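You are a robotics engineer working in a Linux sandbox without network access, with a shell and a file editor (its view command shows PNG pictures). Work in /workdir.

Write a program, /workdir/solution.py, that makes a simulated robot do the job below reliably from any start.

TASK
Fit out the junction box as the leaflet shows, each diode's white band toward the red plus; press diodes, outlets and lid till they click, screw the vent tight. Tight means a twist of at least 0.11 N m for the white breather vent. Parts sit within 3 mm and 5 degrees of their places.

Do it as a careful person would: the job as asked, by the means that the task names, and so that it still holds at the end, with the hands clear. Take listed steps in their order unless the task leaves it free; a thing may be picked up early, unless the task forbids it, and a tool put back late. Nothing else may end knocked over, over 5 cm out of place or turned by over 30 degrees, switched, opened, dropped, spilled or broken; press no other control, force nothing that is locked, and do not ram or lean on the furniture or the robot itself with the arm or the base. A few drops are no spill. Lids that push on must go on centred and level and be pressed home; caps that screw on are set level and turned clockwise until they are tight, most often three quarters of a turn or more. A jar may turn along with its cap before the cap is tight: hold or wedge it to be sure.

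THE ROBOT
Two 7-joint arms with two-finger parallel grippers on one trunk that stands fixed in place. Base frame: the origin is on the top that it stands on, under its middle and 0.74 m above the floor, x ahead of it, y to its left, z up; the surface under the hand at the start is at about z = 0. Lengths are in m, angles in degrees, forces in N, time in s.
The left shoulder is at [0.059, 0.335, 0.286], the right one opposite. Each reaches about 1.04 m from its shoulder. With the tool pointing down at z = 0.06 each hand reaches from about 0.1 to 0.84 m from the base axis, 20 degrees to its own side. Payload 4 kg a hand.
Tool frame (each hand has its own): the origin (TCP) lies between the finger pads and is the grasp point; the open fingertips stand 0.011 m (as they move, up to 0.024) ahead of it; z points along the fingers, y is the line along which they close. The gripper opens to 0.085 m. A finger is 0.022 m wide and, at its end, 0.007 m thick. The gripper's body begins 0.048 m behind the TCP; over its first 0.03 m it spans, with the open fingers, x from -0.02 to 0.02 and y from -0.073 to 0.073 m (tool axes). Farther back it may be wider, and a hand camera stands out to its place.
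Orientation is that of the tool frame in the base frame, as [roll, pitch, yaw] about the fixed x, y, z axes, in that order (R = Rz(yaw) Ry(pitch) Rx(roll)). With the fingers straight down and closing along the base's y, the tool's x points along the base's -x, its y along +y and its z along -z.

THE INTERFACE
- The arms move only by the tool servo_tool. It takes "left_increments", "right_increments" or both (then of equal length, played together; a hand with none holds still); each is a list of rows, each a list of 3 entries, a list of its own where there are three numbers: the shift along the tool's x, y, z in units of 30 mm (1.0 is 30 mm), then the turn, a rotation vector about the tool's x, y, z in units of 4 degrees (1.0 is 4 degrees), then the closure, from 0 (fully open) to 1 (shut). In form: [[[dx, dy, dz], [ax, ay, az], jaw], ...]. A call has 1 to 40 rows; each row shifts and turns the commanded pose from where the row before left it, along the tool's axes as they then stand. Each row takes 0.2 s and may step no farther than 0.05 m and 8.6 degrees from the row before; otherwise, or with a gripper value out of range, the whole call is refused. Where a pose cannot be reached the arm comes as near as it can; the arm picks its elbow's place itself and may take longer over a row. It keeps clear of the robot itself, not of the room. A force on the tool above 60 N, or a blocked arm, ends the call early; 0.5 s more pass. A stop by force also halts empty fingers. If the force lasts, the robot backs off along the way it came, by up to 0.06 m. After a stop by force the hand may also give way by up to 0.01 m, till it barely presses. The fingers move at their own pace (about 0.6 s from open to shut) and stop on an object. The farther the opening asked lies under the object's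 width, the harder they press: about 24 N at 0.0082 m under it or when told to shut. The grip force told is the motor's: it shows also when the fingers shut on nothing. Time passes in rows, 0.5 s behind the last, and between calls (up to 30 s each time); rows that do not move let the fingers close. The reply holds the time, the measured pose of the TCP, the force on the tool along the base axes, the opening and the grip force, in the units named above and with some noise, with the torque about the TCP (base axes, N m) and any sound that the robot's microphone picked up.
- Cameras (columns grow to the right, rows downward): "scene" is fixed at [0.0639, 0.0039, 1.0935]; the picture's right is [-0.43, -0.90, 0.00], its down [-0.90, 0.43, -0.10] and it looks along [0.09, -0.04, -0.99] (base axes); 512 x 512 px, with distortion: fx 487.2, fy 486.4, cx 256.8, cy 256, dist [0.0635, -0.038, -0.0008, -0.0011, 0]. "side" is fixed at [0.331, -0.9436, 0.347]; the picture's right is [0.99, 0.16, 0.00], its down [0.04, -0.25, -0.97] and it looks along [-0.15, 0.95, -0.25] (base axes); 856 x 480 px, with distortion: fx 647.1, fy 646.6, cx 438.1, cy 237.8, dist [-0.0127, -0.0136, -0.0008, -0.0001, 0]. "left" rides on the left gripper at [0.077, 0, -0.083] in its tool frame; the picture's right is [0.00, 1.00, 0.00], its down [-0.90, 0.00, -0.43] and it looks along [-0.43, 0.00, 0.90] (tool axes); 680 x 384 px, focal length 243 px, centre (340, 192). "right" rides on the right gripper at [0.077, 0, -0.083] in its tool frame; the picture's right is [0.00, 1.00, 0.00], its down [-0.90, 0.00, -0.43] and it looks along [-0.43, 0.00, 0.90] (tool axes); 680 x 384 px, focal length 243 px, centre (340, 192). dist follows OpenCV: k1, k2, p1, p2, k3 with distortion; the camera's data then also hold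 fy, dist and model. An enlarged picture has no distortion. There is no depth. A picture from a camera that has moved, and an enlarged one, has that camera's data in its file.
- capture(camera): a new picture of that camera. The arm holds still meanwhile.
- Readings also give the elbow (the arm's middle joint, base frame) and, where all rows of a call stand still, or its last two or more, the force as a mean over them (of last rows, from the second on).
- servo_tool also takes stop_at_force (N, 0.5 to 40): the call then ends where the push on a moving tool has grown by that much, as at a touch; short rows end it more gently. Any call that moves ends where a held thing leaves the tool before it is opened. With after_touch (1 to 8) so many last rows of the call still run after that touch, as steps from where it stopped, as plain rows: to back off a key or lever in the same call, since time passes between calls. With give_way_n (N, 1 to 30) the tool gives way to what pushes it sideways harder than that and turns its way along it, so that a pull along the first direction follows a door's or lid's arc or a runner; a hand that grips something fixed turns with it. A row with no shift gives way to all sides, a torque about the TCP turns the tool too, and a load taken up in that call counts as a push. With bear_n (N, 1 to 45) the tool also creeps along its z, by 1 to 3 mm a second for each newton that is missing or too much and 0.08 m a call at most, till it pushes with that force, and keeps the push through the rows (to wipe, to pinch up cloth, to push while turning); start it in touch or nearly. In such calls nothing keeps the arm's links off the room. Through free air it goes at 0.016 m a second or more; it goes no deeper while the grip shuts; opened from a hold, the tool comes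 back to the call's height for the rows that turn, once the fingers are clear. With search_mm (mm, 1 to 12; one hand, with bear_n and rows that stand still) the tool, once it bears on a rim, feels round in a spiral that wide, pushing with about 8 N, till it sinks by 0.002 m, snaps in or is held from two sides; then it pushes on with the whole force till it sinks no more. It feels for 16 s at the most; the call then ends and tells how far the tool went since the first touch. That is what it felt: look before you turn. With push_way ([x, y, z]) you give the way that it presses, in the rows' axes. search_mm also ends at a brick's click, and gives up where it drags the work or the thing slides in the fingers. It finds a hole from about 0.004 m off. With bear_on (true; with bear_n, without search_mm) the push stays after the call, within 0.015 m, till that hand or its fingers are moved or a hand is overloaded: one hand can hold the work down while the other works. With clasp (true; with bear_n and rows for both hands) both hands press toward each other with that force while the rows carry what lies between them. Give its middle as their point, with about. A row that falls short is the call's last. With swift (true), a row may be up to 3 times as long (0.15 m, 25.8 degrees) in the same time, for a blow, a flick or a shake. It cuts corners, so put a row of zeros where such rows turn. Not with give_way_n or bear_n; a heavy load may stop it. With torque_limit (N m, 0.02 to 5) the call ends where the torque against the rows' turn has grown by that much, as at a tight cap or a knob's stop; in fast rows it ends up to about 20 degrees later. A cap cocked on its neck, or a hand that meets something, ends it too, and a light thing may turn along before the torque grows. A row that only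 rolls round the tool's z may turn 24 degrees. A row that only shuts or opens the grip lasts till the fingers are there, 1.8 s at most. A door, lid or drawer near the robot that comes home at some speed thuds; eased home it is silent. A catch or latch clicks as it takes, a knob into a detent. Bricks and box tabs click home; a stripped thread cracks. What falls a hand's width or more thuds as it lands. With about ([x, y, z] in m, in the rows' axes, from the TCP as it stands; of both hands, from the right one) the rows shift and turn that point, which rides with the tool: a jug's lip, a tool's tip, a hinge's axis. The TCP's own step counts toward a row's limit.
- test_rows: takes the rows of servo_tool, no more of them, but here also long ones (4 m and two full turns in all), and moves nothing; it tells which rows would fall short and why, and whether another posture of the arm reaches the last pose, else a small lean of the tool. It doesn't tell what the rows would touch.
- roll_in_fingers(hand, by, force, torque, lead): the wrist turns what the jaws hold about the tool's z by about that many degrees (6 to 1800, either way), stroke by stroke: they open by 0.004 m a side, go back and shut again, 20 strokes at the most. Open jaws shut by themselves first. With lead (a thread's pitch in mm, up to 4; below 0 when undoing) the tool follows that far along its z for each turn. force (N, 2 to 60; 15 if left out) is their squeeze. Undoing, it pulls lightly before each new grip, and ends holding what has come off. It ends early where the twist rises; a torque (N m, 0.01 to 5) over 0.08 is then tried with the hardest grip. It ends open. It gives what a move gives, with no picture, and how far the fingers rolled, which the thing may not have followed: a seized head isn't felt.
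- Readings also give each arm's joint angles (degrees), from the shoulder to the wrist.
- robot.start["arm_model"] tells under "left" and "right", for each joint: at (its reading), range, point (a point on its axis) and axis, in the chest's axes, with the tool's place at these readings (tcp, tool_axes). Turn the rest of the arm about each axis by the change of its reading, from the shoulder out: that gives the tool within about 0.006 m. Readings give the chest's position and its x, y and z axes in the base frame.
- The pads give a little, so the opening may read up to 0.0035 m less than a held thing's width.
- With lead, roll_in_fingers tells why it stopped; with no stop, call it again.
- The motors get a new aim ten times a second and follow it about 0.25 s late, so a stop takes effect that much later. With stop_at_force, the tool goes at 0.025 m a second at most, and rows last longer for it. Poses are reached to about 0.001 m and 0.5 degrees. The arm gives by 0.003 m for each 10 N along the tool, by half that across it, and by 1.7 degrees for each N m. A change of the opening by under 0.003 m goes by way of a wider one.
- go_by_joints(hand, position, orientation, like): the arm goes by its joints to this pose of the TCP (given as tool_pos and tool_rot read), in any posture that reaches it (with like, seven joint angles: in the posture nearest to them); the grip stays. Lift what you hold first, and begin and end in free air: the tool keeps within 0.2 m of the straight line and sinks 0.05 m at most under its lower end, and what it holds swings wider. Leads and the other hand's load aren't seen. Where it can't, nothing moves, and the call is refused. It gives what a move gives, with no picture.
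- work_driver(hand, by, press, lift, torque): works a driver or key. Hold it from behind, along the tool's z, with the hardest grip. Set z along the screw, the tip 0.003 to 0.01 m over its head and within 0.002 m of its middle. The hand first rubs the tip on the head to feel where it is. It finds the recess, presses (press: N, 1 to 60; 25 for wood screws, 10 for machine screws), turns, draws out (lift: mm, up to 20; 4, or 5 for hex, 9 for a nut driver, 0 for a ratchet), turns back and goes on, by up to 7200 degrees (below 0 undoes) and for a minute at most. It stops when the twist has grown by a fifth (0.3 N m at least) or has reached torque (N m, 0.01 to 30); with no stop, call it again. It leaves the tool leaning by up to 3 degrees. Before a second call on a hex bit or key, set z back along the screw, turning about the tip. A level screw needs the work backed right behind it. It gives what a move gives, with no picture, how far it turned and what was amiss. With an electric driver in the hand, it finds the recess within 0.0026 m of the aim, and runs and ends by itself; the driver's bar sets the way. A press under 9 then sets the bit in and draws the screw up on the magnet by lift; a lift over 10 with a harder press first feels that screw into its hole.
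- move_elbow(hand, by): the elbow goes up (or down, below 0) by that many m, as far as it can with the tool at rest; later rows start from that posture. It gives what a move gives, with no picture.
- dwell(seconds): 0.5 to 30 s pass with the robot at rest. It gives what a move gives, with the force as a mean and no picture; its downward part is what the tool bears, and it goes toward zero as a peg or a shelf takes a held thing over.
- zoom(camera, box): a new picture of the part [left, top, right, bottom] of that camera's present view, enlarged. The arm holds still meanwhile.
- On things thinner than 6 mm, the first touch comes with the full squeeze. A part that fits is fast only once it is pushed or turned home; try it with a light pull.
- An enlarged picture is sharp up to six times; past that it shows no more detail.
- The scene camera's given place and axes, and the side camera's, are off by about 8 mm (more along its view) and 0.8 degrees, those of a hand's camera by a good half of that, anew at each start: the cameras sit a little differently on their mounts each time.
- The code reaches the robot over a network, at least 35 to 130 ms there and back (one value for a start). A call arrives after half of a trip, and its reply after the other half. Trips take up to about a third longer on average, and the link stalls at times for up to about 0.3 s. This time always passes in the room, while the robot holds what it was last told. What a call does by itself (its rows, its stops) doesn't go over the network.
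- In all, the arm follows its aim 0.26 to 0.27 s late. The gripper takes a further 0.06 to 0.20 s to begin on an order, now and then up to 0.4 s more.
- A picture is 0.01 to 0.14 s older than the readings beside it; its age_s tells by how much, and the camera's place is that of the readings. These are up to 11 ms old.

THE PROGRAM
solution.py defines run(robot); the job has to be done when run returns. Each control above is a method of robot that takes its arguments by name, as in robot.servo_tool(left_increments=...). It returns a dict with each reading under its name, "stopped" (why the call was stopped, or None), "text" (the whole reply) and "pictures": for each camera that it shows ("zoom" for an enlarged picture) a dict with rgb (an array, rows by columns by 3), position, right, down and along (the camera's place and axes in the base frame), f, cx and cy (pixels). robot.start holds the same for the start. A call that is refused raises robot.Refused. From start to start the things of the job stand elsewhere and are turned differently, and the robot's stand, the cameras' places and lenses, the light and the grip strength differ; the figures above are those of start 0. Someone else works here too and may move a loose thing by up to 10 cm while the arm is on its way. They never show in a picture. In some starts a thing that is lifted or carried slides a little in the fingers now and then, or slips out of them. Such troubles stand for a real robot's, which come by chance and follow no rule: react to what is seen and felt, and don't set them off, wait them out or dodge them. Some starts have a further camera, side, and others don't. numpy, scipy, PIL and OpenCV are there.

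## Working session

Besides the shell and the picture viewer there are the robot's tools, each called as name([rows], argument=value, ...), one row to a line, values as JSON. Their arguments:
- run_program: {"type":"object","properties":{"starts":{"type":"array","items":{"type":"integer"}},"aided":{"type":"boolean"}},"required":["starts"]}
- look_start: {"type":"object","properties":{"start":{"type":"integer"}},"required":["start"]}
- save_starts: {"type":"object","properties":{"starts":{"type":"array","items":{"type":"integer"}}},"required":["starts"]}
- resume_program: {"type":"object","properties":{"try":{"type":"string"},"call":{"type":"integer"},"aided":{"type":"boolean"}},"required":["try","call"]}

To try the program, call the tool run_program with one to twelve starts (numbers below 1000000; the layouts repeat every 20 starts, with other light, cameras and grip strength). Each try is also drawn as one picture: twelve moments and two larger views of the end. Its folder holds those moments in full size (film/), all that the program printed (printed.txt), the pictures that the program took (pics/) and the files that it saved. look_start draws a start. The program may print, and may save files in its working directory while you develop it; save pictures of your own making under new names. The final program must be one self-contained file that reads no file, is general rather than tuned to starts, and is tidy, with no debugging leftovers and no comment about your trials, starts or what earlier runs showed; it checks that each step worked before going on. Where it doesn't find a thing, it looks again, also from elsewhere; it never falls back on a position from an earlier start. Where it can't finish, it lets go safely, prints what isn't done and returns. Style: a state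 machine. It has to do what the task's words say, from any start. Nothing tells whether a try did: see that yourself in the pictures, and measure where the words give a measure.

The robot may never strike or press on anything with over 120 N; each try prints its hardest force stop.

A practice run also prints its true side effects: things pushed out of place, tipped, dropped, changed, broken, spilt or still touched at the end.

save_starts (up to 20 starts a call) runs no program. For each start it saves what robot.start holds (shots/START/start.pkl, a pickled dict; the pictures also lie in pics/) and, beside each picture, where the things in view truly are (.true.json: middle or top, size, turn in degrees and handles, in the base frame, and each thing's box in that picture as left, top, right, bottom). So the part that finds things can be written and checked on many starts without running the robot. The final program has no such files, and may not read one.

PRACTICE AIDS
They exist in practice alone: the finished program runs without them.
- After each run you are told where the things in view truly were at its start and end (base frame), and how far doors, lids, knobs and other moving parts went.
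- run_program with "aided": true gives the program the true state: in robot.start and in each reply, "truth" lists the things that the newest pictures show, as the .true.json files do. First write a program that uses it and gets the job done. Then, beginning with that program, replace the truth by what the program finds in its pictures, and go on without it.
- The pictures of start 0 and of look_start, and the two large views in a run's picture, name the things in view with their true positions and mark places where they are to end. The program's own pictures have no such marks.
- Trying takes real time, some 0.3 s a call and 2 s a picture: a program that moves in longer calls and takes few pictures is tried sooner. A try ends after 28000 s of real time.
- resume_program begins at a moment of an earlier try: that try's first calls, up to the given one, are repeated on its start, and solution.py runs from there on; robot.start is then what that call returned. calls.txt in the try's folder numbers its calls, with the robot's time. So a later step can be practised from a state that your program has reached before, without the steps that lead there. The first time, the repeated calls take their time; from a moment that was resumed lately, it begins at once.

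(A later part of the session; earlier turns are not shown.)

```bash
cd /workdir; cat src/40_arm.py src/50_bench.py src/60_grip.py
```

```text
# ---------------------------------------------------------------- the arms

UPPER_ARM, FOREARM, WRIST_TO_TCP = 421.0, 314.0, 310.0
WIDEST = 85.0
CRUISE = 100.0               # TCP height at which an empty hand clears everything on the bench
ALOFT = 180.0                # TCP height at which the arm may change its posture
PADS = frame(18 * Z)         # where the fingers hold a part
DOWN = frame(turn=(0, 180, 0))
HAND_BODY = [box("black", 40, 130, (-100, -55)), box("black", (-55, 40), 80, (-300, -82)),
             box("black", (40, 100), 34, (-170, -84))]


class Setback(Exception):
    """A step did not work out."""


def fingertip(opening):
    """How far the fingertips stand ahead of the TCP."""
    return float(np.interp(opening, (0, 14, 22, 42, 64, 75, 85), (23.9, 24.2, 24.0, 22.1, 18.0, 14.8, 10.8)))


def fingers(opening):
    tip, half = fingertip(opening), opening / 2
    links = ((22, 7, (tip - 38, tip)), (16, 13, (tip - 38, tip - 6.5)), (30, 16, (-60, tip - 37)),
             (30, 34, (-60, tip - 43)))
    return [box("black", width, (side * half, side * (half + thickness)), span)
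            for width, thickness, span in links for side in BOTH]


def hand_pose(at, heading, lean=0.0):
    """Fingers down; at heading zero they close along y and the camera is on the robot's side."""
    return frame(at, (0, 0, heading)) @ DOWN @ frame(turn=(0, lean, 0))


def raised(pose, by):
    return frame((0, 0, by)) @ pose


def backed_off(tool, by):
    """The tool drawn up as steeply as it can be without coming nearer to what is between the fingers."""
    return frame(by * unit(Z - tool[2, 1] * tool[:3, 1])) @ tool


def between(start, end, stride, swing):
    """Evenly spaced poses after start up to end."""
    shift, turn = end[:3, 3] - start[:3, 3], turn_of(inverse(start) @ end)
    count = int(max(np.linalg.norm(shift) / stride, np.linalg.norm(turn) / swing)) + 1
    return [frame(shift * k / count) @ start @ frame(turn=turn * k / count) for k in range(1, count + 1)]


def pushed_out(pose, point, centre, radius):
    """The pose shifted level so that the point is at least radius from the centre."""
    away = point[:2] - centre[:2]
    return frame((*(unit(away) * max(0.0, radius - np.linalg.norm(away))), 0)) @ pose


class Arm:
    """One arm with its gripper and its camera."""

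    def __init__(self, robot, name):
        self.robot, self.name, self.reading = robot, name, robot.start
        self.sign = 1 if name == "right" else -1
        joints = 1000 * (np.array(robot.start["arm_model"][name]["point"]) + robot.start["chest position"])
        self.shoulder = np.r_[joints[0, :2], joints[1, 2]]
        self.other_arm = self.shoulder * (1, -1, 1) + 50 * X
        self.closure, self.heard, self.trail = 0.0, "", []
        self.mount = np.eye(4)
        self.lens = Picture(robot.start["pictures"][name], self.mount)
        self.lens.given = inverse(self.pose) @ self.lens.given

    def read(self, what):
        return np.array(self.reading[f"{self.name}_{what}"], float)

    @property
    def pose(self):
        turn = Rotation.from_euler("xyz", self.read("tool_rot"), degrees=True)
        return frame(1000 * self.read("tool_pos"), turn.as_rotvec(degrees=True))

    @property
    def opening(self):
        return 1000 * float(self.read("gripper_width"))

    @property
    def spin(self):
        return self.sign * self.read("joint angles")[6]

    @property
    def twisted(self):
        joints = self.read("joint angles")
        return joints[1] < -15 or abs(joints[2]) > 85 or joints[5] < 0

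    @property
    def heard_click(self):
        return "snap" in self.heard or "click" in self.heard

    def bearing(self, point):
        return np.degrees(np.arctan2(point[1] - self.shoulder[1], point[0] - self.shoulder[0]))

    def posture(self, pose):
        """Joint angles with the elbow up, or None where the pose is out of easy reach."""
        wrist = apply(pose, (0, 0, -WRIST_TO_TCP))
        line = wrist - self.shoulder
        span = np.linalg.norm(line)
        if not 262 < span < 705 or np.linalg.norm((wrist - self.other_arm)[:2]) < 165:
            return None
        at_wrist = np.degrees(np.arccos((FOREARM ** 2 + span ** 2 - UPPER_ARM ** 2) / (2 * FOREARM * span)))
        at_shoulder = np.degrees(np.arccos((UPPER_ARM ** 2 + span ** 2 - FOREARM ** 2) / (2 * UPPER_ARM * span)))
        slope, bearing = np.degrees(np.arccos(line[2] / span)), self.bearing(wrist)
        forearm = frame(turn=(0, 0, bearing)) @ frame(turn=(0, slope + at_wrist, 0))
        hand = forearm[:3, :3].T @ pose[:3, :3]
        twist, bend, spin = np.degrees([np.arctan2(hand[1, 2], hand[0, 2]), np.arccos(np.clip(hand[2, 2], -1, 1)),
                                        np.arctan2(hand[2, 1], hand[2, 0])])
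        least_bend = np.degrees(np.arccos(pose[:3, 2] @ line / span)) - at_wrist
        if abs(bearing) > 125 or abs(twist) > 85 or least_bend < 8 or bend > 108 or abs(spin) > 168:
            return None
        return np.array([self.sign * bearing, slope - at_shoulder, 0, at_wrist + at_shoulder,
                         -self.sign * twist, bend, self.sign * spin])

    def rows(self, poses):
        steps = [inverse(a) @ b for a, b in zip([self.pose] + poses, poses)]
        return [[(step[:3, 3] / 30).tolist(), (turn_of(step) / 4).tolist(), self.closure] for step in steps]

    def rest(self, count):
        return [[[0, 0, 0], [0, 0, 0], self.closure]] * count

    def play(self, rows, **options):
        """Runs rows; tells whether they all ran."""
        for first in range(0, len(rows), 40):
            self.reading = self.robot.servo_tool(**{f"{self.name}_increments": rows[first:first + 40]}, **options)
            self.heard += "".join(re.findall(r"heard:.*", self.reading["text"]))
            if self.reading["stopped"]:
                return False
        return True

    def can_follow(self, poses):
        sparse = poses[::-(len(poses) // 40 + 1)][::-1]
        return "fall short" not in self.robot.test_rows(**{f"{self.name}_increments": self.rows(sparse)})["text"]

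    def glide(self, goal, stride=20.0, **options):
        """A straight move, stride a row."""
        return self.play(self.rows(between(self.pose, goal, stride, 6)) + self.rest(1), **options)

    def feel(self, goal, stride):
        """A slow straight move that ends at a touch; tells whether it got there untouched."""
        return self.glide(goal, stride, stop_at_force=4)

    def bear(self, force, rows, **options):
        """Pushes straight down."""
        self.play(self.rest(rows), bear_n=force, push_way=(-self.pose[2, :3]).tolist(), **options)

    def rise(self, by):
        """Goes straight up, taking back first what the arm gave under a push."""
        self.glide(raised(self.pose, by + 0.45 * max(0.0, self.read("ft_force")[2] - 1)), 10)

    def _heading(self, pose, joints):
        """The pose's heading, with whole turns counted as the wrist's joints have them."""
        upright = Rotation.align_vectors([-Z], [pose[:3, 2]])[0].apply(pose[:3, 1])
        heading = np.degrees(np.arctan2(-upright[0], upright[1]))
        near = self.bearing(pose[:3, 3]) + 180 + self.sign * joints[6]
        return heading + 360 * round((near - heading) / 360)

    def _clear_of_trunk(self, pose):
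        pose = pushed_out(pose, apply(pose, (0, 0, -WRIST_TO_TCP)), self.shoulder, 290)
        for post in (np.zeros(3), self.other_arm):
            pose = pushed_out(pose, pose[:3, 3], post, 175)
        return pose

    def route(self, goal, joints, height):
        """Up, over with the fingers straight down, and down, turning the way that the last joint has room for."""
        ends = [raised(pose, max(0.0, height - pose[2, 3])) for pose in (self.pose, goal)]
        first, last = (np.r_[pose[:3, 3], self._heading(pose, spin)]
                       for pose, spin in zip(ends, (self.read("joint angles"), joints)))
        count = int(max(np.linalg.norm((last - first)[:3]) / 36, abs(last[3] - first[3]) / 8)) + 2
        sweep = [self._clear_of_trunk(hand_pose(state[:3], state[3])) for state in np.linspace(first, last, count)]
        return self._through([ends[0], *sweep, ends[1], goal])

    def _through(self, corners):
        poses = [self.pose]
        for corner in corners:
            if not np.allclose(corner, poses[-1], atol=1e-4):
                poses += between(poses[-1], corner, 45, 8.4)
        return poses[1:] or poses

    def travel(self, goal, height, room):
        """Goes to the goal, at least that high and higher where room(pose) runs short on the way."""
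        joints = self.posture(goal)
        if joints is None:
            raise Setback("a pose is out of reach")
        for attempt in range(3):
            if attempt == 2:
                self._retrace()
            if attempt or self.twisted:
                self._straighten()
            wanted = min(20, room(self.pose) - 1, room(goal) - 1)
            for level in np.linspace(height, 330, 7):
                poses = self.route(goal, joints, level)
                if min(map(room, poses)) >= wanted:
                    break
            if self.can_follow(poses):
                self.trail = poses
                if not self.play(self.rows(poses) + self.rest(2)):
                    raise Setback(self.reading["stopped"])
                return
        raise Setback("the arm finds no way to a pose")

    def way_back(self):
        """The poses of the last journey, from the nearest one back to the first."""
        nearest = np.argmin([np.linalg.norm(pose - self.pose) for pose in self.trail] or [0])
        return self.trail[nearest::-1]

    def _retrace(self):
        poses = [raised(pose, max(0.0, ALOFT - pose[2, 3])) for pose in [self.pose, *self.way_back()]]
        self.play(self.rows(self._through(poses)))

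    def raise_elbow(self):
        self.reading = self.robot.move_elbow(hand=self.name, by=0.3)

    def _straighten(self):
        """Takes up the elbow-up posture again, high over the bench."""
        above = self._clear_of_trunk(raised(self.pose, max(0.0, ALOFT - self.pose[2, 3])))
        self.glide(raised(self.pose, above[2, 3] - self.pose[2, 3]), 40)
        self.glide(above, 40)
        self.raise_elbow()
        joints = self.posture(self.pose)
        if self.twisted and joints is not None:
            self.reading = self.robot.go_by_joints(hand=self.name, position=self.read("tool_pos").tolist(),
                                                   orientation=self.read("tool_rot").tolist(), like=joints.tolist())

    @property
    def berth(self):
        """A pose out on the arm's own side, clear of the other arm and of the scene camera's view."""
        place = np.r_[self.shoulder[:2] + (130, -self.sign * 320), 230]
        return hand_pose(place, self.bearing(place) + 180 + np.clip(self.spin, -110, 110))

    def open_to(self, opening):
        self.closure = float(np.clip(1 - opening / WIDEST, 0, 1))
        self.play(self.rest(2))

    def look(self, point, radius, screens=()):
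        """A picture, enlarged so as to show just what lies within radius of the point."""
        self.lens.mount = self.mount
        local = apply(inverse(self.pose), point)
        size = np.array(self.lens.rgb.shape[1::-1])
        depth = max(apply(inverse(self.lens.camera), local)[2], 1)
        half = size * np.clip(self.lens.focal * radius / depth / size[1], 1 / 12, 0.45)
        middle = np.clip(self.lens.project(local), half, size - half)
        window = np.r_[middle - half, middle + half].round().astype(int).tolist()
        picture = Picture(self.robot.zoom(camera=self.name, box=window)["pictures"]["zoom"], self.mount,
                          [(Shape(fingers(self.opening), 50), self.pose), *screens])
        picture.given = self.pose @ self.lens.given
        return picture
# ---------------------------------------------------------------- the bench and what stands on it

DISTRICTS = [(x, y) for y in (0, -350, 350) for x in (125, 465)]
DISTRICT_RADIUS = 180
WORK_AREA, BACK = 480, 290   # how far around the housing parts are sought, and how far behind it a hand may go
MAST = [rod("grey", (0, 0), 110, (0, 50)), rod("grey", (0, 0), 90, (0, 900)), box("grey", (0, 75), 70, (75, 115))]


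def overview(robot, mount):
    """The scene camera's whole view, pieced together from enlarged pictures."""
    whole = dict(robot.start["pictures"]["scene"])
    size = np.array(np.shape(whole["rgb"])[1::-1])
    whole.update({key: 3 * whole[key] for key in ("f", "cx", "cy")}, rgb=np.zeros((*3 * size[::-1], 3), np.uint8))
    for corner in itertools.product((0, 0.325, 0.65), repeat=2):
        window = np.r_[size * corner, size * corner + 0.35 * size].round().astype(int).tolist()
        tile = robot.zoom(camera="scene", box=window)["pictures"]["zoom"]
        scale = whole["f"] / tile["f"]
        shift = [whole[key] - 0.5 - scale * (tile[key] - 0.5) for key in ("cx", "cy")]
        cv2.warpAffine(np.asarray(tile["rgb"], np.uint8), np.c_[scale * np.eye(2), shift], (3 * size).tolist(),
                       whole["rgb"], borderMode=cv2.BORDER_TRANSPARENT)
    return Picture(whole, mount)


def places_of(kind, sightings, least):
    """The distinct places of the sightings with at least that merit, the best first."""
    places = []
    for merit, pose in ranked(sightings):
        place = apply(pose, kind.middle)
        if merit > least and all(np.linalg.norm(place - other) > 20 for other in places):
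            places.append(place)
    return places


def comb(picture, kind, ups):
    """Places all over the bench where the thing may be, the best first."""
    sightings = [locate([picture], kind, ups, centre, DISTRICT_RADIUS) for centre in DISTRICTS]
    return places_of(kind, itertools.chain(*sightings), 0.25)


class Chart:
    """A quantity over the cells of a patch."""

    def __init__(self, patch, values):
        self.patch, self.values = patch, values

    def at(self, points):
        cells = (points - self.patch.centre) / self.patch.cell + self.patch.half
        return ndimage.map_coordinates(self.values, [cells[..., 1], cells[..., 0]], order=1, mode="nearest")


def gaps(patch, free):
    """A chart of how far it is to the nearest cell that is not free; below zero within those."""
    return Chart(patch, patch.cell * (ndimage.distance_transform_edt(free) - ndimage.distance_transform_edt(~free)))


class Bench:
    """Where the bench is bare, and how high things may rise from it behind and beside the work."""

    def __init__(self, picture, housing):
        patch = Patch(picture, housing[:3, 3], 700, 3)
        bare = patch.maps["bench"] > 0.3
        regions = ndimage.label(ndimage.binary_opening(bare))[0]
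        self.gaps = gaps(patch, (regions > 0) & (np.bincount(regions.ravel())[regions] > 800))
        big = ndimage.distance_transform_edt(self.gaps.values > -90) * patch.cell < 92
        offsets = patch.points - patch.centre
        behind, outlying = offsets[..., 0], np.linalg.norm(offsets, axis=-1) > WORK_AREA
        leaflets = -1.5 * self.gaps.values * (big & (behind > 0))
        fixtures = 130 * (outlying & (behind > -100) & (self.gaps.values < -10))
        self.heights = Chart(patch, np.max([leaflets, fixtures, 1000 * (behind > BACK)], axis=0))

    def includes(self, place):
        """Whether a place lies in the work area, and not in one of the big things."""
        place = place * (1, 1, 0)
        return np.linalg.norm(place - self.gaps.patch.centre) < WORK_AREA + 40 and self.room(place[None])[0] > 0

    def room(self, points):
        """How far points are from the big things."""
        heights = self.heights.at(points)
        return np.where(heights > 1, 0.55 * (points[:, 2] - heights), np.inf)


def clutter_around(pictures, centre, known):
    """Gaps to whatever covers the bench near the centre, other than the known shapes."""
    free = False
    for picture in pictures:
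        patch = Patch(picture, (centre[0], centre[1], 4), 70, 0.7)
        covered = np.any([~patch.paint(shape, pose, patch.half)["bench"] for shape, pose in known], axis=0)
        free = free | (patch.maps["bench"] > 0.1) | ndimage.binary_dilation(covered, iterations=3)
    return gaps(patch, ~ndimage.binary_opening(~free, iterations=3))
# ---------------------------------------------------------------- ways to hold a part

RISES = (0, 2, 4, 6, 8, 10, 13, 16)      # by how much the fingertips may stay higher than they could go
SLIDES = np.arange(-15, 16, 2.5)         # and how far beside the middle of a span
GAPS = {6: 0, 3: 3, 1.5: 25}             # what each gap between the open fingers and the part costs


@dataclass
class Grip:
    """A way to hold a part, and what for."""
    pose: np.ndarray         # the tool in the part's frame
    width: float
    opening: float
    cost: float
    next_up: object = None   # the part's axis that points up when it is set down; None if it goes to its seat


def grip_pose(kind, span, ups, floor, lean, flip, rise, slide):
    """The tool astride the span, its fingertips floor over the part's bottom whichever of the ups points up."""
    pose = np.eye(4)
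    pose[:3, :3] = np.column_stack([np.cross(ups[0], flip * span.axis), flip * span.axis, -ups[0]])
    tip = span.centre + slide * pose[:3, 0]
    pose = pose @ frame(turn=lean * Y)
    tip += 7 * pose[:3, 2]
    for up in ups:
        tip += up * max(0.0, (kind.shape.corners @ up).min() + floor + 11 * abs(pose[:3, 0] @ up) - tip @ up)
    pose[:3, 3] = tip + rise * ups[0] - fingertip(span.width) * pose[:3, 2]
    return pose


def uses(kind, span, up):
    """Yields what a span serves for while that axis is up: the next axis up, the hand's lean, its flip, a cost."""
    for flip in BOTH:
        for lean in (0, 12, -12, 24, -24, 34, -34, 46, -46):
            if up[2] > 0 and span.fits_in and abs(lean) < 40:
                yield None, lean, flip, abs(lean)
            yield up, lean, flip, 50 + abs(lean) / 2
        for lean in (-40, 50):
            next_up = np.round(np.cross(flip * span.axis, up) * np.sign(lean), 6)
            if next_up[2] > up[2] and any(np.allclose(next_up, steady) for steady in kind.ups):
                yield unit(next_up + np.tan(np.radians(kind.tilt)) * up), lean * (1 - kind.tilt / 90), flip, 0


def grips(kind, up, rises=RISES, slides=SLIDES):
    """All ways to take a part that lies with that axis up, the best first."""
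    ways = []
    for span in kind.spans:
        if abs(span.axis @ up) > 0.01:
            continue
        for (next_up, lean, flip, cost), rise, slide in itertools.product(uses(kind, span, up), rises, slides):
            if next_up is not up and (rise > 5 or abs(slide) > 10):
                continue         # so scant a hold serves only to move the part
            if kind is VENT and next_up is None and (lean or slide):
                continue         # the vent is screwed in about the tool's own axis
            ups = [up] if next_up is None or next_up is up else [up, next_up]
            pose = grip_pose(kind, span, ups, kind.shelf if next_up is None else 2.2, lean, flip, rise, slide)
            cost += rise * min(rise, 6) + 0.4 * slide ** 2
            ways += [Grip(pose, span.width, min(WIDEST, span.width + 2 * gap), cost + extra, next_up)
                     for gap, extra in GAPS.items()]
    return sorted(ways, key=lambda grip: grip.cost)


@lru_cache(maxsize=None)
def hand_points(opening):
    hand = Shape(fingers(opening) + HAND_BODY, 4.0)
    return np.vstack([hand.points, hand.corners])


@lru_cache(maxsize=None)
def tip_corners(opening):
    corners = np.vstack([link.corners for link in fingers(opening)])
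    return corners[corners[:, 2] > fingertip(opening) - 10]


def scantness(kind, grip):
    """What it costs that the pads meet the part near their edges; too much if the hand meets it elsewhere."""
    across, along = np.mgrid[-10:11, 1:24].reshape(2, -1)
    margins, overlaps = np.minimum(along, 11 - np.abs(across)), []
    for side in BOTH:
        pad = np.c_[across, np.full(len(along), side * (grip.width / 2 - 0.2)), fingertip(grip.width) - along]
        overlaps.append(margins[kind.shape.distance(apply(grip.pose, pad)) < 0].max(initial=0))
    if not min(overlaps) or kind.shape.distance(apply(grip.pose, hand_points(grip.width + 3))).min() < 0.9:
        return np.inf
    return 12 * max(0, 4 - min(overlaps)) ** 2


def squeeze(room):
    """What it costs to work with so little room."""
    return 10 * max(0.0, 3.5 - room) ** 2
```

```bash
cd /workdir; cat src/30_vision.py src/35_find.py src/37_stray.py
```

```text
# ---------------------------------------------------------------- pictures

class Picture:
    """An undistorted picture and its camera.

    mount corrects the camera's given pose; screens are shapes, with their poses, that are in the way."""

    def __init__(self, data, mount, screens=()):
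        self.rgb = np.asarray(data["rgb"], np.float32)
        self.given = frame(1000 * np.asarray(data["position"]))
        self.given[:3, :3] = Rotation.from_matrix(
            np.column_stack([data["right"], data["down"], data["along"]])).as_matrix()
        self.focal = data["f"]
        self.centre = np.array([data["cx"], data["cy"]]) - 0.5
        self.tones = cv2.GaussianBlur(np.sqrt(self.rgb + 10), (0, 0), 0.8)
        self.mount, self.screens = mount, list(screens)

    @property
    def camera(self):
        return self.given @ self.mount

    @property
    def eye(self):
        return self.camera[:3, 3]

    def project(self, points):
        local = apply(inverse(self.camera), points)
        return local[..., :2] / np.maximum(local[..., 2:], 1) * self.focal + self.centre

    def ray(self, pixels):
        """Directions in the camera's own axes."""
        flat = (np.asarray(pixels) - self.centre) / self.focal
        return np.concatenate([flat, np.ones_like(flat[..., :1])], axis=-1)

    def contains(self, pixels, border=0):
        size = np.array(self.rgb.shape[1::-1]) - 1
        return np.all((pixels >= border) & (pixels <= size - border), axis=-1)

    def shows(self, points):
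        return self.contains(self.project(points), 4) & ~hidden_by(self.screens, self.eye, points)


def sample(image, pixels):
    return cv2.remap(image, pixels.astype(np.float32), None, cv2.INTER_LINEAR,
                     borderMode=cv2.BORDER_REPLICATE)


def match_edges(picture, shape, pose, reach):
    """Pairs the shape's visible edge points with picture edges up to reach away.

    Gives the points, for each the normal of the plane through the eye and the edge that
    was found (camera axes), and a weight that is zero where there is no edge."""
    points, tangents, weights = shape.outline(apply(inverse(pose), picture.eye))
    world = apply(pose, points)
    keep = picture.shows(world)
    points, tangents, weights, world = points[keep], tangents[keep], weights[keep], world[keep]
    if not len(points):
        return points, points, weights
    pixels = picture.project(world)
    along = unit(picture.project(apply(pose, points + 0.1 * tangents)) - pixels)
    across = along[:, ::-1] * (1, -1)
    span = max(2.0, reach * picture.focal / np.linalg.norm(world - picture.eye, axis=1).mean())
    steps = np.arange(-round(2 * span) - 3, round(2 * span) + 4) / 2
    line = pixels[:, None] + steps[:, None] * across[:, None]
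    profile = sum(sample(picture.tones, line + k * along[:, None]) for k in (-1.5, 0, 1.5)) / 3
    slope = np.linalg.norm(profile[:, 4:] - profile[:, :-4], axis=-1)
    before, middle, after, steps = slope[:, :-2], slope[:, 1:-1], slope[:, 2:], steps[3:-3]
    merit = np.sqrt(middle) * (middle >= before) * (middle > after) * np.exp(-(steps / span) ** 2)
    best = np.arange(len(points)), merit.argmax(axis=1)
    before, middle, after = before[best], middle[best], after[best]
    fine = np.clip((after - before) / np.maximum(2 * middle - before - after, 1e-6) / 4, -0.5, 0.5)
    found = pixels + (steps[best[1]] + fine)[:, None] * across
    planes = unit(np.cross(picture.ray(found), picture.ray(found + along)))
    return points, planes, weights * np.clip((middle - 0.25) / 0.8, 0, 1) * (merit[best] > 0)


def misfit(camera, pose, match):
    """How far each matched edge point lies beside its line of sight."""
    return dot(apply(inverse(camera) @ pose, match[0]), match[1])


def strain(camera, pose, match, tolerance):
    """Misfits for least squares; those well beyond the tolerance count for little."""
    off = misfit(camera, pose, match)
    return off / 0.1 * np.sqrt(12 * match[2] / (len(off) + 20) / (1 + (off / tolerance) ** 2))


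def confirmed(picture, shape, pose):
    """For each of the shape's visible edge points, with what weight the picture confirms it."""
    match = match_edges(picture, shape, pose, 1.0)
    pixel = np.linalg.norm(pose[:3, 3] - picture.eye) / picture.focal
    return match[2] * (np.abs(misfit(picture.camera, pose, match)) < 0.35 + 0.5 * pixel)


def agreement(picture, shape, pose):
    """The share of the shape's visible edges that the picture confirms."""
    points, _, weights = shape.outline(apply(inverse(pose), picture.eye))
    return confirmed(picture, shape, pose).sum() / (weights[picture.shows(apply(pose, points))].sum() + 5)


def fit(pictures, shape, pose, slack, reach=3.0, axes=None):
    """The pose that lays the shape's edges on those in the pictures.

    slack is how far it may be off: three shifts and three turns, in the axes given or level ones."""
    axes = frame(pose[:3, 3]) if axes is None else axes
    local = inverse(axes) @ pose

    def moved(step):
        return axes @ frame(*np.split(step * slack, 2)) @ local

    def residuals(step, matches, tolerance):
        return np.concatenate([step] + [strain(p.camera, moved(step), m, tolerance) for p, m in zip(pictures, matches)])

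    step = np.zeros(6)
    for span in np.geomspace(reach, 0.6, 5):
        matches = [match_edges(picture, shape, moved(step), span) for picture in pictures]
        step = least_squares(residuals, step, args=(matches, span / 2), max_nfev=8).x
    return moved(step)


def fit_mount(pictures, shape, poses):
    """Corrects the pictures' common mount till they all see a level shape in one place; gives its pose.

    poses are where each picture by itself has the shape."""
    middle = np.mean([pose[:3, 3] for pose in poses], axis=0) * (1, 1, 0)
    first = frame(middle, (0, 0, heading_of(poses[0])))

    def unpack(step):
        return frame(step[:3], step[3:6]), first @ frame((*step[6:8], 0), (0, 0, step[8]))

    def residuals(step, matches, tolerance):
        mount, pose = unpack(step)
        return np.concatenate([step[:3] / 5, step[3:6] / 0.5]
                              + [strain(p.given @ mount, pose, m, tolerance) for p, m in zip(pictures, matches)])

    step = np.zeros(9)
    for tolerance in (30, 0.5, 0.3, 0.25):
        matches = [match_edges(picture, shape, pose, 0.8) for picture, pose in zip(pictures, poses)]
        step = least_squares(residuals, step, args=(matches, tolerance), max_nfev=15).x
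        pictures[0].mount[:], pose = unpack(step)
        poses = [pose] * len(pictures)
    return pose
# ---------------------------------------------------------------- finding things

# Ranges of lightness, warmth and greenness, as logarithms relative to the bench's own colour.
COLOURS = {"bench": ((-0.8, 0.4), (-0.05, 0.06), (-0.025, 0.025)),
           "black": ((-3.0, -0.65), (0.08, 0.35), (-0.06, 0.04)),
           "hole": ((-3.0, -0.8), (0.0, 2.0), (-0.1, 0.5)),
           "nest": ((-0.9, -0.2), (0.1, 0.22), (-0.03, 0.03)),
           "grey": ((-0.4, 0.08), (0.14, 0.28), (-0.03, 0.03)),
           "white": ((-0.1, 1.0), (0.19, 0.42), (-0.03, 0.03)),
           "ivory": ((-0.9, 1.0), (0.18, 0.45), (-0.03, 0.05)),
           "cream": ((0.05, 1.0), (0.32, 0.45), (-0.01, 0.04)),
           "brass": ((-0.8, 0.8), (0.33, 1.3), (0.08, 0.28)),
           "copper": ((-0.8, 0.5), (0.8, 1.35), (-0.08, 0.06)),
           "red": ((-2.0, 0.1), (0.8, 1.9), (-0.8, -0.25)),
           "blue": ((-1.8, 0.0), (-1.3, -0.3), (-0.18, 0.0))}
COLOUR_MARGIN = np.array([0.25, 0.06, 0.04])
ON_BENCH = np.array([3, 3, 0.2, 1, 1, 6])


def shades(rgb):
    red, green, blue = np.moveaxis(np.log(rgb + 8), -1, 0)
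    return np.stack([(red + green + blue) / 3, red - blue, green - (red + blue) / 2], axis=-1)


def square(centre, half, cell):
    """A level grid of points, half cells to each side of the centre."""
    steps = cell * np.arange(-half, half + 1)
    return centre + np.stack(np.meshgrid(steps, steps, 0), axis=-1)[:, :, 0]


def bench_shade(picture, centre):
    """The bluest of the light colours that are common around the centre."""
    points = square(centre * (1, 1, 0), 40, 4)
    tints = shades(sample(picture.rgb, picture.project(points)))[picture.shows(points)]
    if not len(tints):
        return np.zeros(3)
    light = tints[tints[:, 0] > np.percentile(tints[:, 0], 90) - 0.6]
    return np.median(light[light[:, 1] < np.percentile(light[:, 1], 15) + 0.06], axis=0)


class Patch:
    """A square of a picture, laid flat at the height of its centre, as maps of how well each colour fits."""

    def __init__(self, picture, centre, radius, cell):
        self.picture, self.centre, self.cell = picture, np.asarray(centre, float), cell
        self.half = round(radius / cell)
        self.points = square(self.centre, self.half, cell)
        pixels = picture.project(self.points)
        self.seen = picture.contains(pixels)
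        blur = 0.3 * cell * picture.focal / np.linalg.norm(self.centre - picture.eye)
        self.tints = shades(sample(cv2.GaussianBlur(picture.rgb, (0, 0), blur), pixels))
        self.tints -= bench_shade(picture, self.centre)
        self.maps = {colour: self.match(colour) for colour in COLOURS}

    def match(self, colour, shade=0.0):
        """A map of how well the colour fits, if it may be darker by shade."""
        low, high = np.transpose(COLOURS[colour])
        excess = (self.tints - np.clip(self.tints, low - shade * X, high)) / COLOUR_MARGIN
        return (np.exp(-np.minimum(dot(excess, excess), 20)) * self.seen).astype(np.float32)

    def paint(self, shape, pose, half):
        """Masks of the colours that the shape shows, half cells to each side of the centre."""
        eye, canvas = self.picture.eye, np.full((2 * half + 1,) * 2, -1, np.int32)
        corners = [apply(pose, prism.corners) for prism in shape.prisms]
        order = sorted(range(len(corners)), key=lambda i: (round(corners[i][:, 2].max(), 2),
                                                           -np.linalg.norm(corners[i].mean(axis=0) - eye)))
        for i in order:
            flat = eye + (corners[i] - eye) * (self.centre[2] - eye[2]) / (corners[i][:, 2:] - eye[2])
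            cells = np.round(8 * ((flat - self.centre)[:, :2] / self.cell + half)).astype(np.int32)
            cv2.fillConvexPoly(canvas, cv2.convexHull(cells), i, shift=3)
        names = np.array([prism.colour for prism in shape.prisms] + ["bench"])
        return {str(colour): (names == colour)[canvas] for colour in np.unique(names)}

    def likeness(self, shape, pose, half):
        """For each cell, how well the shape and the bench around it fit when shifted there from the centre."""
        shares, says = {}, []
        for colour, mask in self.paint(shape, pose, half).items():
            depth = cv2.distanceTransform(mask.astype(np.uint8), cv2.DIST_L2, 3)
            kernel = np.clip(depth - 0.8, 0, 1) * (colour != "bench" or depth < 5)
            if colour in COLOURS and kernel.any():
                shares[colour] = np.abs(cv2.filter2D(self.maps[colour], -1, kernel / kernel.sum()))
                says.append(min(1.0, kernel.sum() * self.cell ** 2 / 40))
        mean = np.average(np.sqrt(list(shares.values())), axis=0, weights=says) ** 2
        return mean * np.minimum(1, 0.4 + shares["bench"])


def ranked(sightings):
    return sorted(sightings, key=lambda sighting: -sighting[0])


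def spot(patch, kind, up, radius):
    """Where, by its colours, the thing may lie within radius of the centre: (likeness, pose), the best first."""
    period, size = kind.period if up[2] else 360, kind.radius / patch.cell
    poses = [frame(patch.centre * (1, 1, 0), heading * Z) @ kind.resting(up)
             for heading in np.linspace(0, period, int(period * size / 160) + 1, endpoint=False)]
    likeness = np.array([patch.likeness(kind.shape, pose, round(1.2 * size) + 6) for pose in poses])
    best, which, shifts = likeness.max(axis=0), likeness.argmax(axis=0), patch.points - patch.centre
    peaks = (best == ndimage.maximum_filter(best, round(2 * size))) & (best > 0.45)
    peaks &= np.abs(shifts).max(axis=-1) <= radius
    return ranked((best[i], frame(shifts[i]) @ poses[which[i]]) for i in zip(*np.nonzero(peaks)))


def locate(pictures, kind, ups, centre, radius):
    """Spots the thing in the first picture and fits its edges in all: (merit, pose), the best first."""
    cell = min(3.0, max(kind.radius / 18, radius / 110))
    patch = Patch(pictures[0], (centre[0], centre[1], 12), radius + kind.radius + 10, cell)
    sightings = []
    for up in ups:
        for likeness, pose in spot(patch, kind, up, radius)[:5]:
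            pose = fit(pictures, kind.shape, pose, ON_BENCH, 1.5 + 1.5 * cell)
            sightings.append((likeness * np.mean([agreement(p, kind.shape, pose) for p in pictures]), pose))
    return ranked(sightings)


def fit_at_any_depth(picture, shape, pose):
    """Fits a shape whose distance from the camera is only roughly known."""
    sight = unit(pose[:3, 3] - picture.eye)
    fits = [fit([picture], shape, frame(depth * sight) @ pose, np.array([3, 3, 3, 0.3, 0.3, 2]), 3)
            for depth in (-14, -7, 0, 7, 14)]
    return max(fits, key=lambda fitted: agreement(picture, shape, fitted))
# ---------------------------------------------------------------- finding a thing that lies anyhow

SLOPES, SHADES = (0.55, 0.85), (1.6, 0.8, 0.0)    # the less a face looks up, the darker it may be
SLANTS = 12                  # how many directions of edges are told apart
SAMPLES = 60                 # how many points of its edges, and of its surface, stand for a view of a thing
ANYHOW = np.array([4, 4, 4, 12, 12, 12])


def sphere(count):
    """Evenly spread directions."""
    height, angle = 1 - (2 * np.arange(count) + 1) / count, np.arange(count) * np.pi * (3 - 5 ** 0.5)
    return np.c_[np.sqrt(1 - height ** 2) * np.cos(angle), np.sqrt(1 - height ** 2) * np.sin(angle), height]


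def spread(weights):
    """Indices that share the weights out evenly."""
    return np.searchsorted(np.cumsum(weights), (np.arange(SAMPLES) + 0.5) / SAMPLES * weights.sum())


def slant_of(vectors):
    return np.round(np.arctan2(vectors[..., 1], vectors[..., 0]) / np.pi * SLANTS).astype(int) % SLANTS


class Looks:
    """What a kind of thing shows of its edges and its surface, seen from each of many directions."""

    def __init__(self, kind):
        self.kind, shape = kind, kind.shape
        self.cell = kind.radius ** 0.5 / 2.4
        ends = shape.corners.min(axis=0) - 1, shape.corners.max(axis=0) + 1
        points = np.random.default_rng(0).uniform(*ends, (10, 4000, 3))
        points = np.vstack([some[np.abs(shape.distance(some) - 0.3) < 0.25] for some in points])[:600]
        prisms = [min(shape.prisms, key=lambda prism: prism.distance(point)) for point in points]
        self.skin, self.normals, colours = map(np.array, zip(*[
            (point, prism.normal_at(point), prism.colour.replace("ivory", "cream"))
            for point, prism in zip(points, prisms) if prism.colour not in ("steel", "hole")]))
        self.colours, self.layers, counts = np.unique(colours, return_inverse=True, return_counts=True)
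        self.weights = counts[self.layers] ** -0.5
        self.directions = sphere(400)
        self.edges, self.tangents, self.spots, sizes = map(np.array, zip(*map(self._aspect, self.directions)))
        self.usual_size = sizes.mean(axis=0)
        self.sizes = np.sqrt(sizes / self.usual_size)

    def facing(self, eye):
        """How much each point of the surface counts as seen from the eye."""
        squareness = np.maximum(0, dot(self.normals, unit(eye - self.skin)))
        return self.weights * squareness * ~self.kind.shape.hides(eye, self.skin)

    def _aspect(self, direction):
        eye = self.kind.middle + 250 * direction
        (points, tangents, weights), facing = self.kind.shape.outline(eye), self.facing(eye)
        return points[spread(weights)], tangents[spread(weights)], spread(facing), (weights.sum(), facing.sum())

    def attitudes(self):
        """Poses with the thing's middle at the origin, turned every way."""
        step = 115 * self.cell / self.kind.radius
        ups = [up for up in [*self.kind.ups, *sphere(round(41000 / step ** 2))] if up[2] > 0.6 or self.kind is not LID]
        spins = np.array([frame(turn=heading * Z) for heading in np.arange(0, 360, step)])
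        return np.concatenate([spins @ upturned(up) @ frame(-self.kind.middle) for up in ups])


looks_of = lru_cache(maxsize=None)(Looks)


class Evidence:
    """What the edges and colours in one picture, beyond those of its known screens, say for a thing."""

    def __init__(self, picture, looks, centre, radius):
        self.picture, self.looks = picture, looks
        self.fine = max(3, round(looks.cell * picture.focal / np.linalg.norm(picture.eye - centre)))
        self.half = round(radius / looks.cell)
        self.patch = Patch(picture, centre, self.half * looks.cell, looks.cell / self.fine)
        self.matches, self.news = self._colours()
        self.known = self._known_edges()
        edges = self._edges()
        edges[self.known] *= 0.45
        edges = ndimage.maximum_filter(edges, (1, self.fine + 1, self.fine + 1))
        merits = [cv2.blur(100 * layer * self.clear, (self.fine,) * 2)[::self.fine, ::self.fine].round()
                  for layer in itertools.chain((edges - 0.4) / 0.6, *(self.matches + self.news - 1))]
        self.merits = np.array(merits, np.int8)

    def flat(self, points):
        """Where points show in the patch, as columns and rows of its coarse cells."""
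        eye, centre = self.picture.eye, self.patch.centre
        places = eye + (points - eye) * (centre[2] - eye[2]) / (points[..., 2:] - eye[2])
        return (places - centre)[..., :2] / self.looks.cell + self.half

    def _cells(self, points):
        cells = np.clip(np.round(self.fine * self.flat(points)).astype(int), 0, 2 * self.patch.half)
        return cells[..., 1], cells[..., 0]

    def _slants(self, points, tangents):
        return slant_of(self.flat(points + tangents) - self.flat(points))

    def _colours(self):
        """Maps of where the thing's colours fit, in each shade, and of where they do so unexpectedly."""
        patch, eye = self.patch, self.picture.eye
        rays = patch.points[::2, ::2] - eye
        nearest, expected = np.full(rays.shape[:2], np.inf), np.full(rays.shape[:2], "bench", "U8")
        for shape, pose in self.picture.screens:
            for prism in shape.prisms:
                entry = prism.entry(apply(inverse(pose), eye), rays @ pose[:3, :3])
                expected[entry < nearest] = prism.colour
                nearest = np.minimum(entry, nearest)
        doubled = np.ix_(*[np.arange(len(patch.seen)) // 2] * 2)
        self.clear = patch.seen & (nearest[doubled] > 0.7)
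        usual = np.max([np.maximum(patch.maps[colour], 0.6 * patch.match(colour, SHADES[0]))
                        * ndimage.binary_dilation(expected == colour)[doubled]
                        for colour in np.unique(expected) if colour in COLOURS], axis=0)
        matches = np.array([[patch.match(colour, shade) for colour in self.looks.colours] for shade in SHADES])
        size = round(4 * self.looks.kind.radius / patch.cell)
        widespread = 2 * ndimage.uniform_filter(matches * (1 - usual), (1, 1, size, size))
        return matches, matches * (1 - np.clip(widespread, usual, 1))

    def _edges(self):
        """For each slant, a map of the picture's edges."""
        patch = self.patch
        tones = sample(self.picture.tones, self.picture.project(patch.points))
        pixel = np.linalg.norm(self.picture.eye - patch.centre) / self.picture.focal
        down, across = np.gradient(cv2.GaussianBlur(tones, (0, 0), 0.7), float(patch.cell / pixel / 2.5), axis=(0, 1))
        slope = np.sqrt(dot(down, down) + dot(across, across))
        twice = np.arctan2(-2 * dot(down, across), dot(down, down) - dot(across, across))
        slants = np.arange(SLANTS, dtype=np.float32)[:, None, None] * 2 * np.pi / SLANTS
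        crest = slope > 0.75 * ndimage.maximum_filter(slope, 3)
        return np.clip((slope - 0.25) / 0.6, 0, 1) * crest * np.clip(2.4 * np.cos(twice - slants) - 1.1, 0, 1)

    def _known_edges(self):
        marks = np.zeros((SLANTS, *self.patch.seen.shape), bool)
        for shape, pose in self.picture.screens:
            points, tangents, _ = shape.outline(apply(inverse(pose), self.picture.eye))
            points, tangents = apply(pose, points), tangents @ pose[:3, :3].T
            seen = self.picture.shows(points + 2 * unit(self.picture.eye - points))
            marks[(self._slants(points, tangents)[seen], *self._cells(points[seen]))] = True
        size = 2 * round(1 / self.patch.cell) + 1
        return ndimage.maximum_filter(marks, (3, size, size), mode="wrap")

    def votes(self, attitudes, places):
        """Yields for each attitude how much speaks for the thing's middle being at each of the places."""
        looks, middle = self.looks, self.patch.centre
        turns, origins = attitudes[:, :3, :3].transpose(0, 2, 1), attitudes[:, None, :3, 3] + middle
        aspects = np.argmax(turns @ (self.picture.eye - middle) @ looks.directions.T, axis=1)
        edges, spots = looks.edges[aspects] @ turns + origins, looks.spots[aspects]
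        shade = np.digitize((looks.normals[spots] @ turns)[..., 2], SLOPES)
        layers = np.stack([self._slants(edges, looks.tangents[aspects] @ turns),
                           SLANTS + shade * len(looks.colours) + looks.layers[spots]], axis=1)
        shifts = np.round(self.flat(places)).astype(int) - self.half
        first, size = shifts.min(axis=0), np.ptp(shifts, axis=0) + 1
        picks = (shifts - first) @ (1, size[0])
        cells = self.flat(np.stack([edges, looks.skin[spots] @ turns + origins], axis=1))
        cells = np.clip(np.round(cells).astype(int) + first, 0, 2 * self.half + 1 - size)
        windows = np.lib.stride_tricks.sliding_window_view(self.merits, size[::-1], axis=(1, 2))
        for layer, cell, weights in zip(layers, cells, (looks.sizes[aspects] / SAMPLES / 100).astype(np.float32)):
            sums = windows[layer, cell[..., 1], cell[..., 0]].sum(axis=1, dtype=np.int16)
            yield (weights @ sums.reshape(2, -1))[picks]

    def tally(self, pose):
        """Of the edges and of the surface at this pose: how much is in view, is confirmed, and is so unexpectedly."""
        looks, picture = self.looks, self.picture
        eye = apply(inverse(pose), picture.eye)
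        points, tangents, weights = looks.kind.shape.outline(eye)
        seen = picture.shows(apply(pose, points))
        points, tangents = apply(pose, points[seen]), tangents[seen] @ pose[:3, :3].T
        found = confirmed(picture, looks.kind.shape, pose)
        known = self.known[(self._slants(points, tangents), *self._cells(points))]
        skin = apply(pose, looks.skin)
        facing = looks.facing(eye) * picture.shows(skin)
        spots = (np.digitize(looks.normals @ pose[2, :3], SLOPES), looks.layers, *self._cells(skin))
        return np.array([[weights[seen].sum(), facing.sum()], [found.sum(), facing @ self.matches[spots]],
                         [found[~known].sum(), facing @ self.news[spots]]]) / looks.usual_size


def best_guesses(views, looks, radius, count):
    """The distinct poses within radius of the views' centre that they speak for most."""
    attitudes, kind = looks.attitudes(), looks.kind
    level = square(views[0].patch.centre * (1, 1, 0), round(radius / looks.cell), looks.cell).reshape(-1, 3)
    places = np.concatenate([level + height * Z for height in np.arange(6, 68, 1.8 * looks.cell)])
    peaks, heights = [], places[:, 2].copy()
    for batch in np.array_split(attitudes, len(attitudes) // 300 + 1):
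        depths = -((batch[:, 2, :3] @ kind.shape.corners.T).min(axis=1) + batch[:, 2, 3])
        for attitude, depth, *votes in zip(batch, depths, *[view.votes(batch, places) for view in views]):
            total = sum(votes) * (heights > depth - looks.cell)
            peaks.append((total.max(), frame(places[total.argmax()]) @ attitude))
    guesses = []
    for _, pose in ranked(peaks):
        if not any(kind.apart(pose, other) < 2.2 * looks.cell for other in guesses):
            guesses.append(pose)
        if len(guesses) == count:
            break
    return guesses


def plausibility(views, pose, known):
    """How well a pose explains the views.

    It counts less where the thing would float or lie within the known shapes, and away from
    those, where other things may look like it."""
    looks = views[0].looks
    seen, found, unexpected = np.mean([view.tally(pose) for view in views], axis=0).sum(axis=1)
    edges = apply(pose, looks.kind.shape.points)
    away = distance_to(known, edges).min()
    borne = np.interp(min(edges[:, 2].min(), away), (1, 5), (1, 0.8))
    sunk = np.mean(distance_to(known, apply(pose, looks.skin)) < -1)
    return ((found + unexpected) / 2 - 0.35 * seen) * borne * (1 - sunk) - np.interp(away, (5, 15), (0, 0.2))


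def rummage(pictures, kind, centre, radius, known):
    """Seeks the thing at any height and tilt among the known shapes: (merit, pose), the best first."""
    looks, sightings = looks_of(kind), []
    tiles = int(radius / looks.cell / 24) + 1
    reach = radius / tiles
    for middle in square(np.array([centre[0], centre[1], 25.0]), (tiles - 1) / 2, 2 * reach).reshape(-1, 3):
        views = [Evidence(picture, looks, middle, 1.2 * (reach + kind.radius) + 25) for picture in pictures]
        for pose in best_guesses(views, looks, reach, 20 // tiles):
            for span in (1.5 * looks.cell, 1.5):
                pose = fit(pictures, kind.shape, pose, ANYHOW, span)
            sightings.append((plausibility(views, pose, known), pose))
    return ranked(sightings)
```

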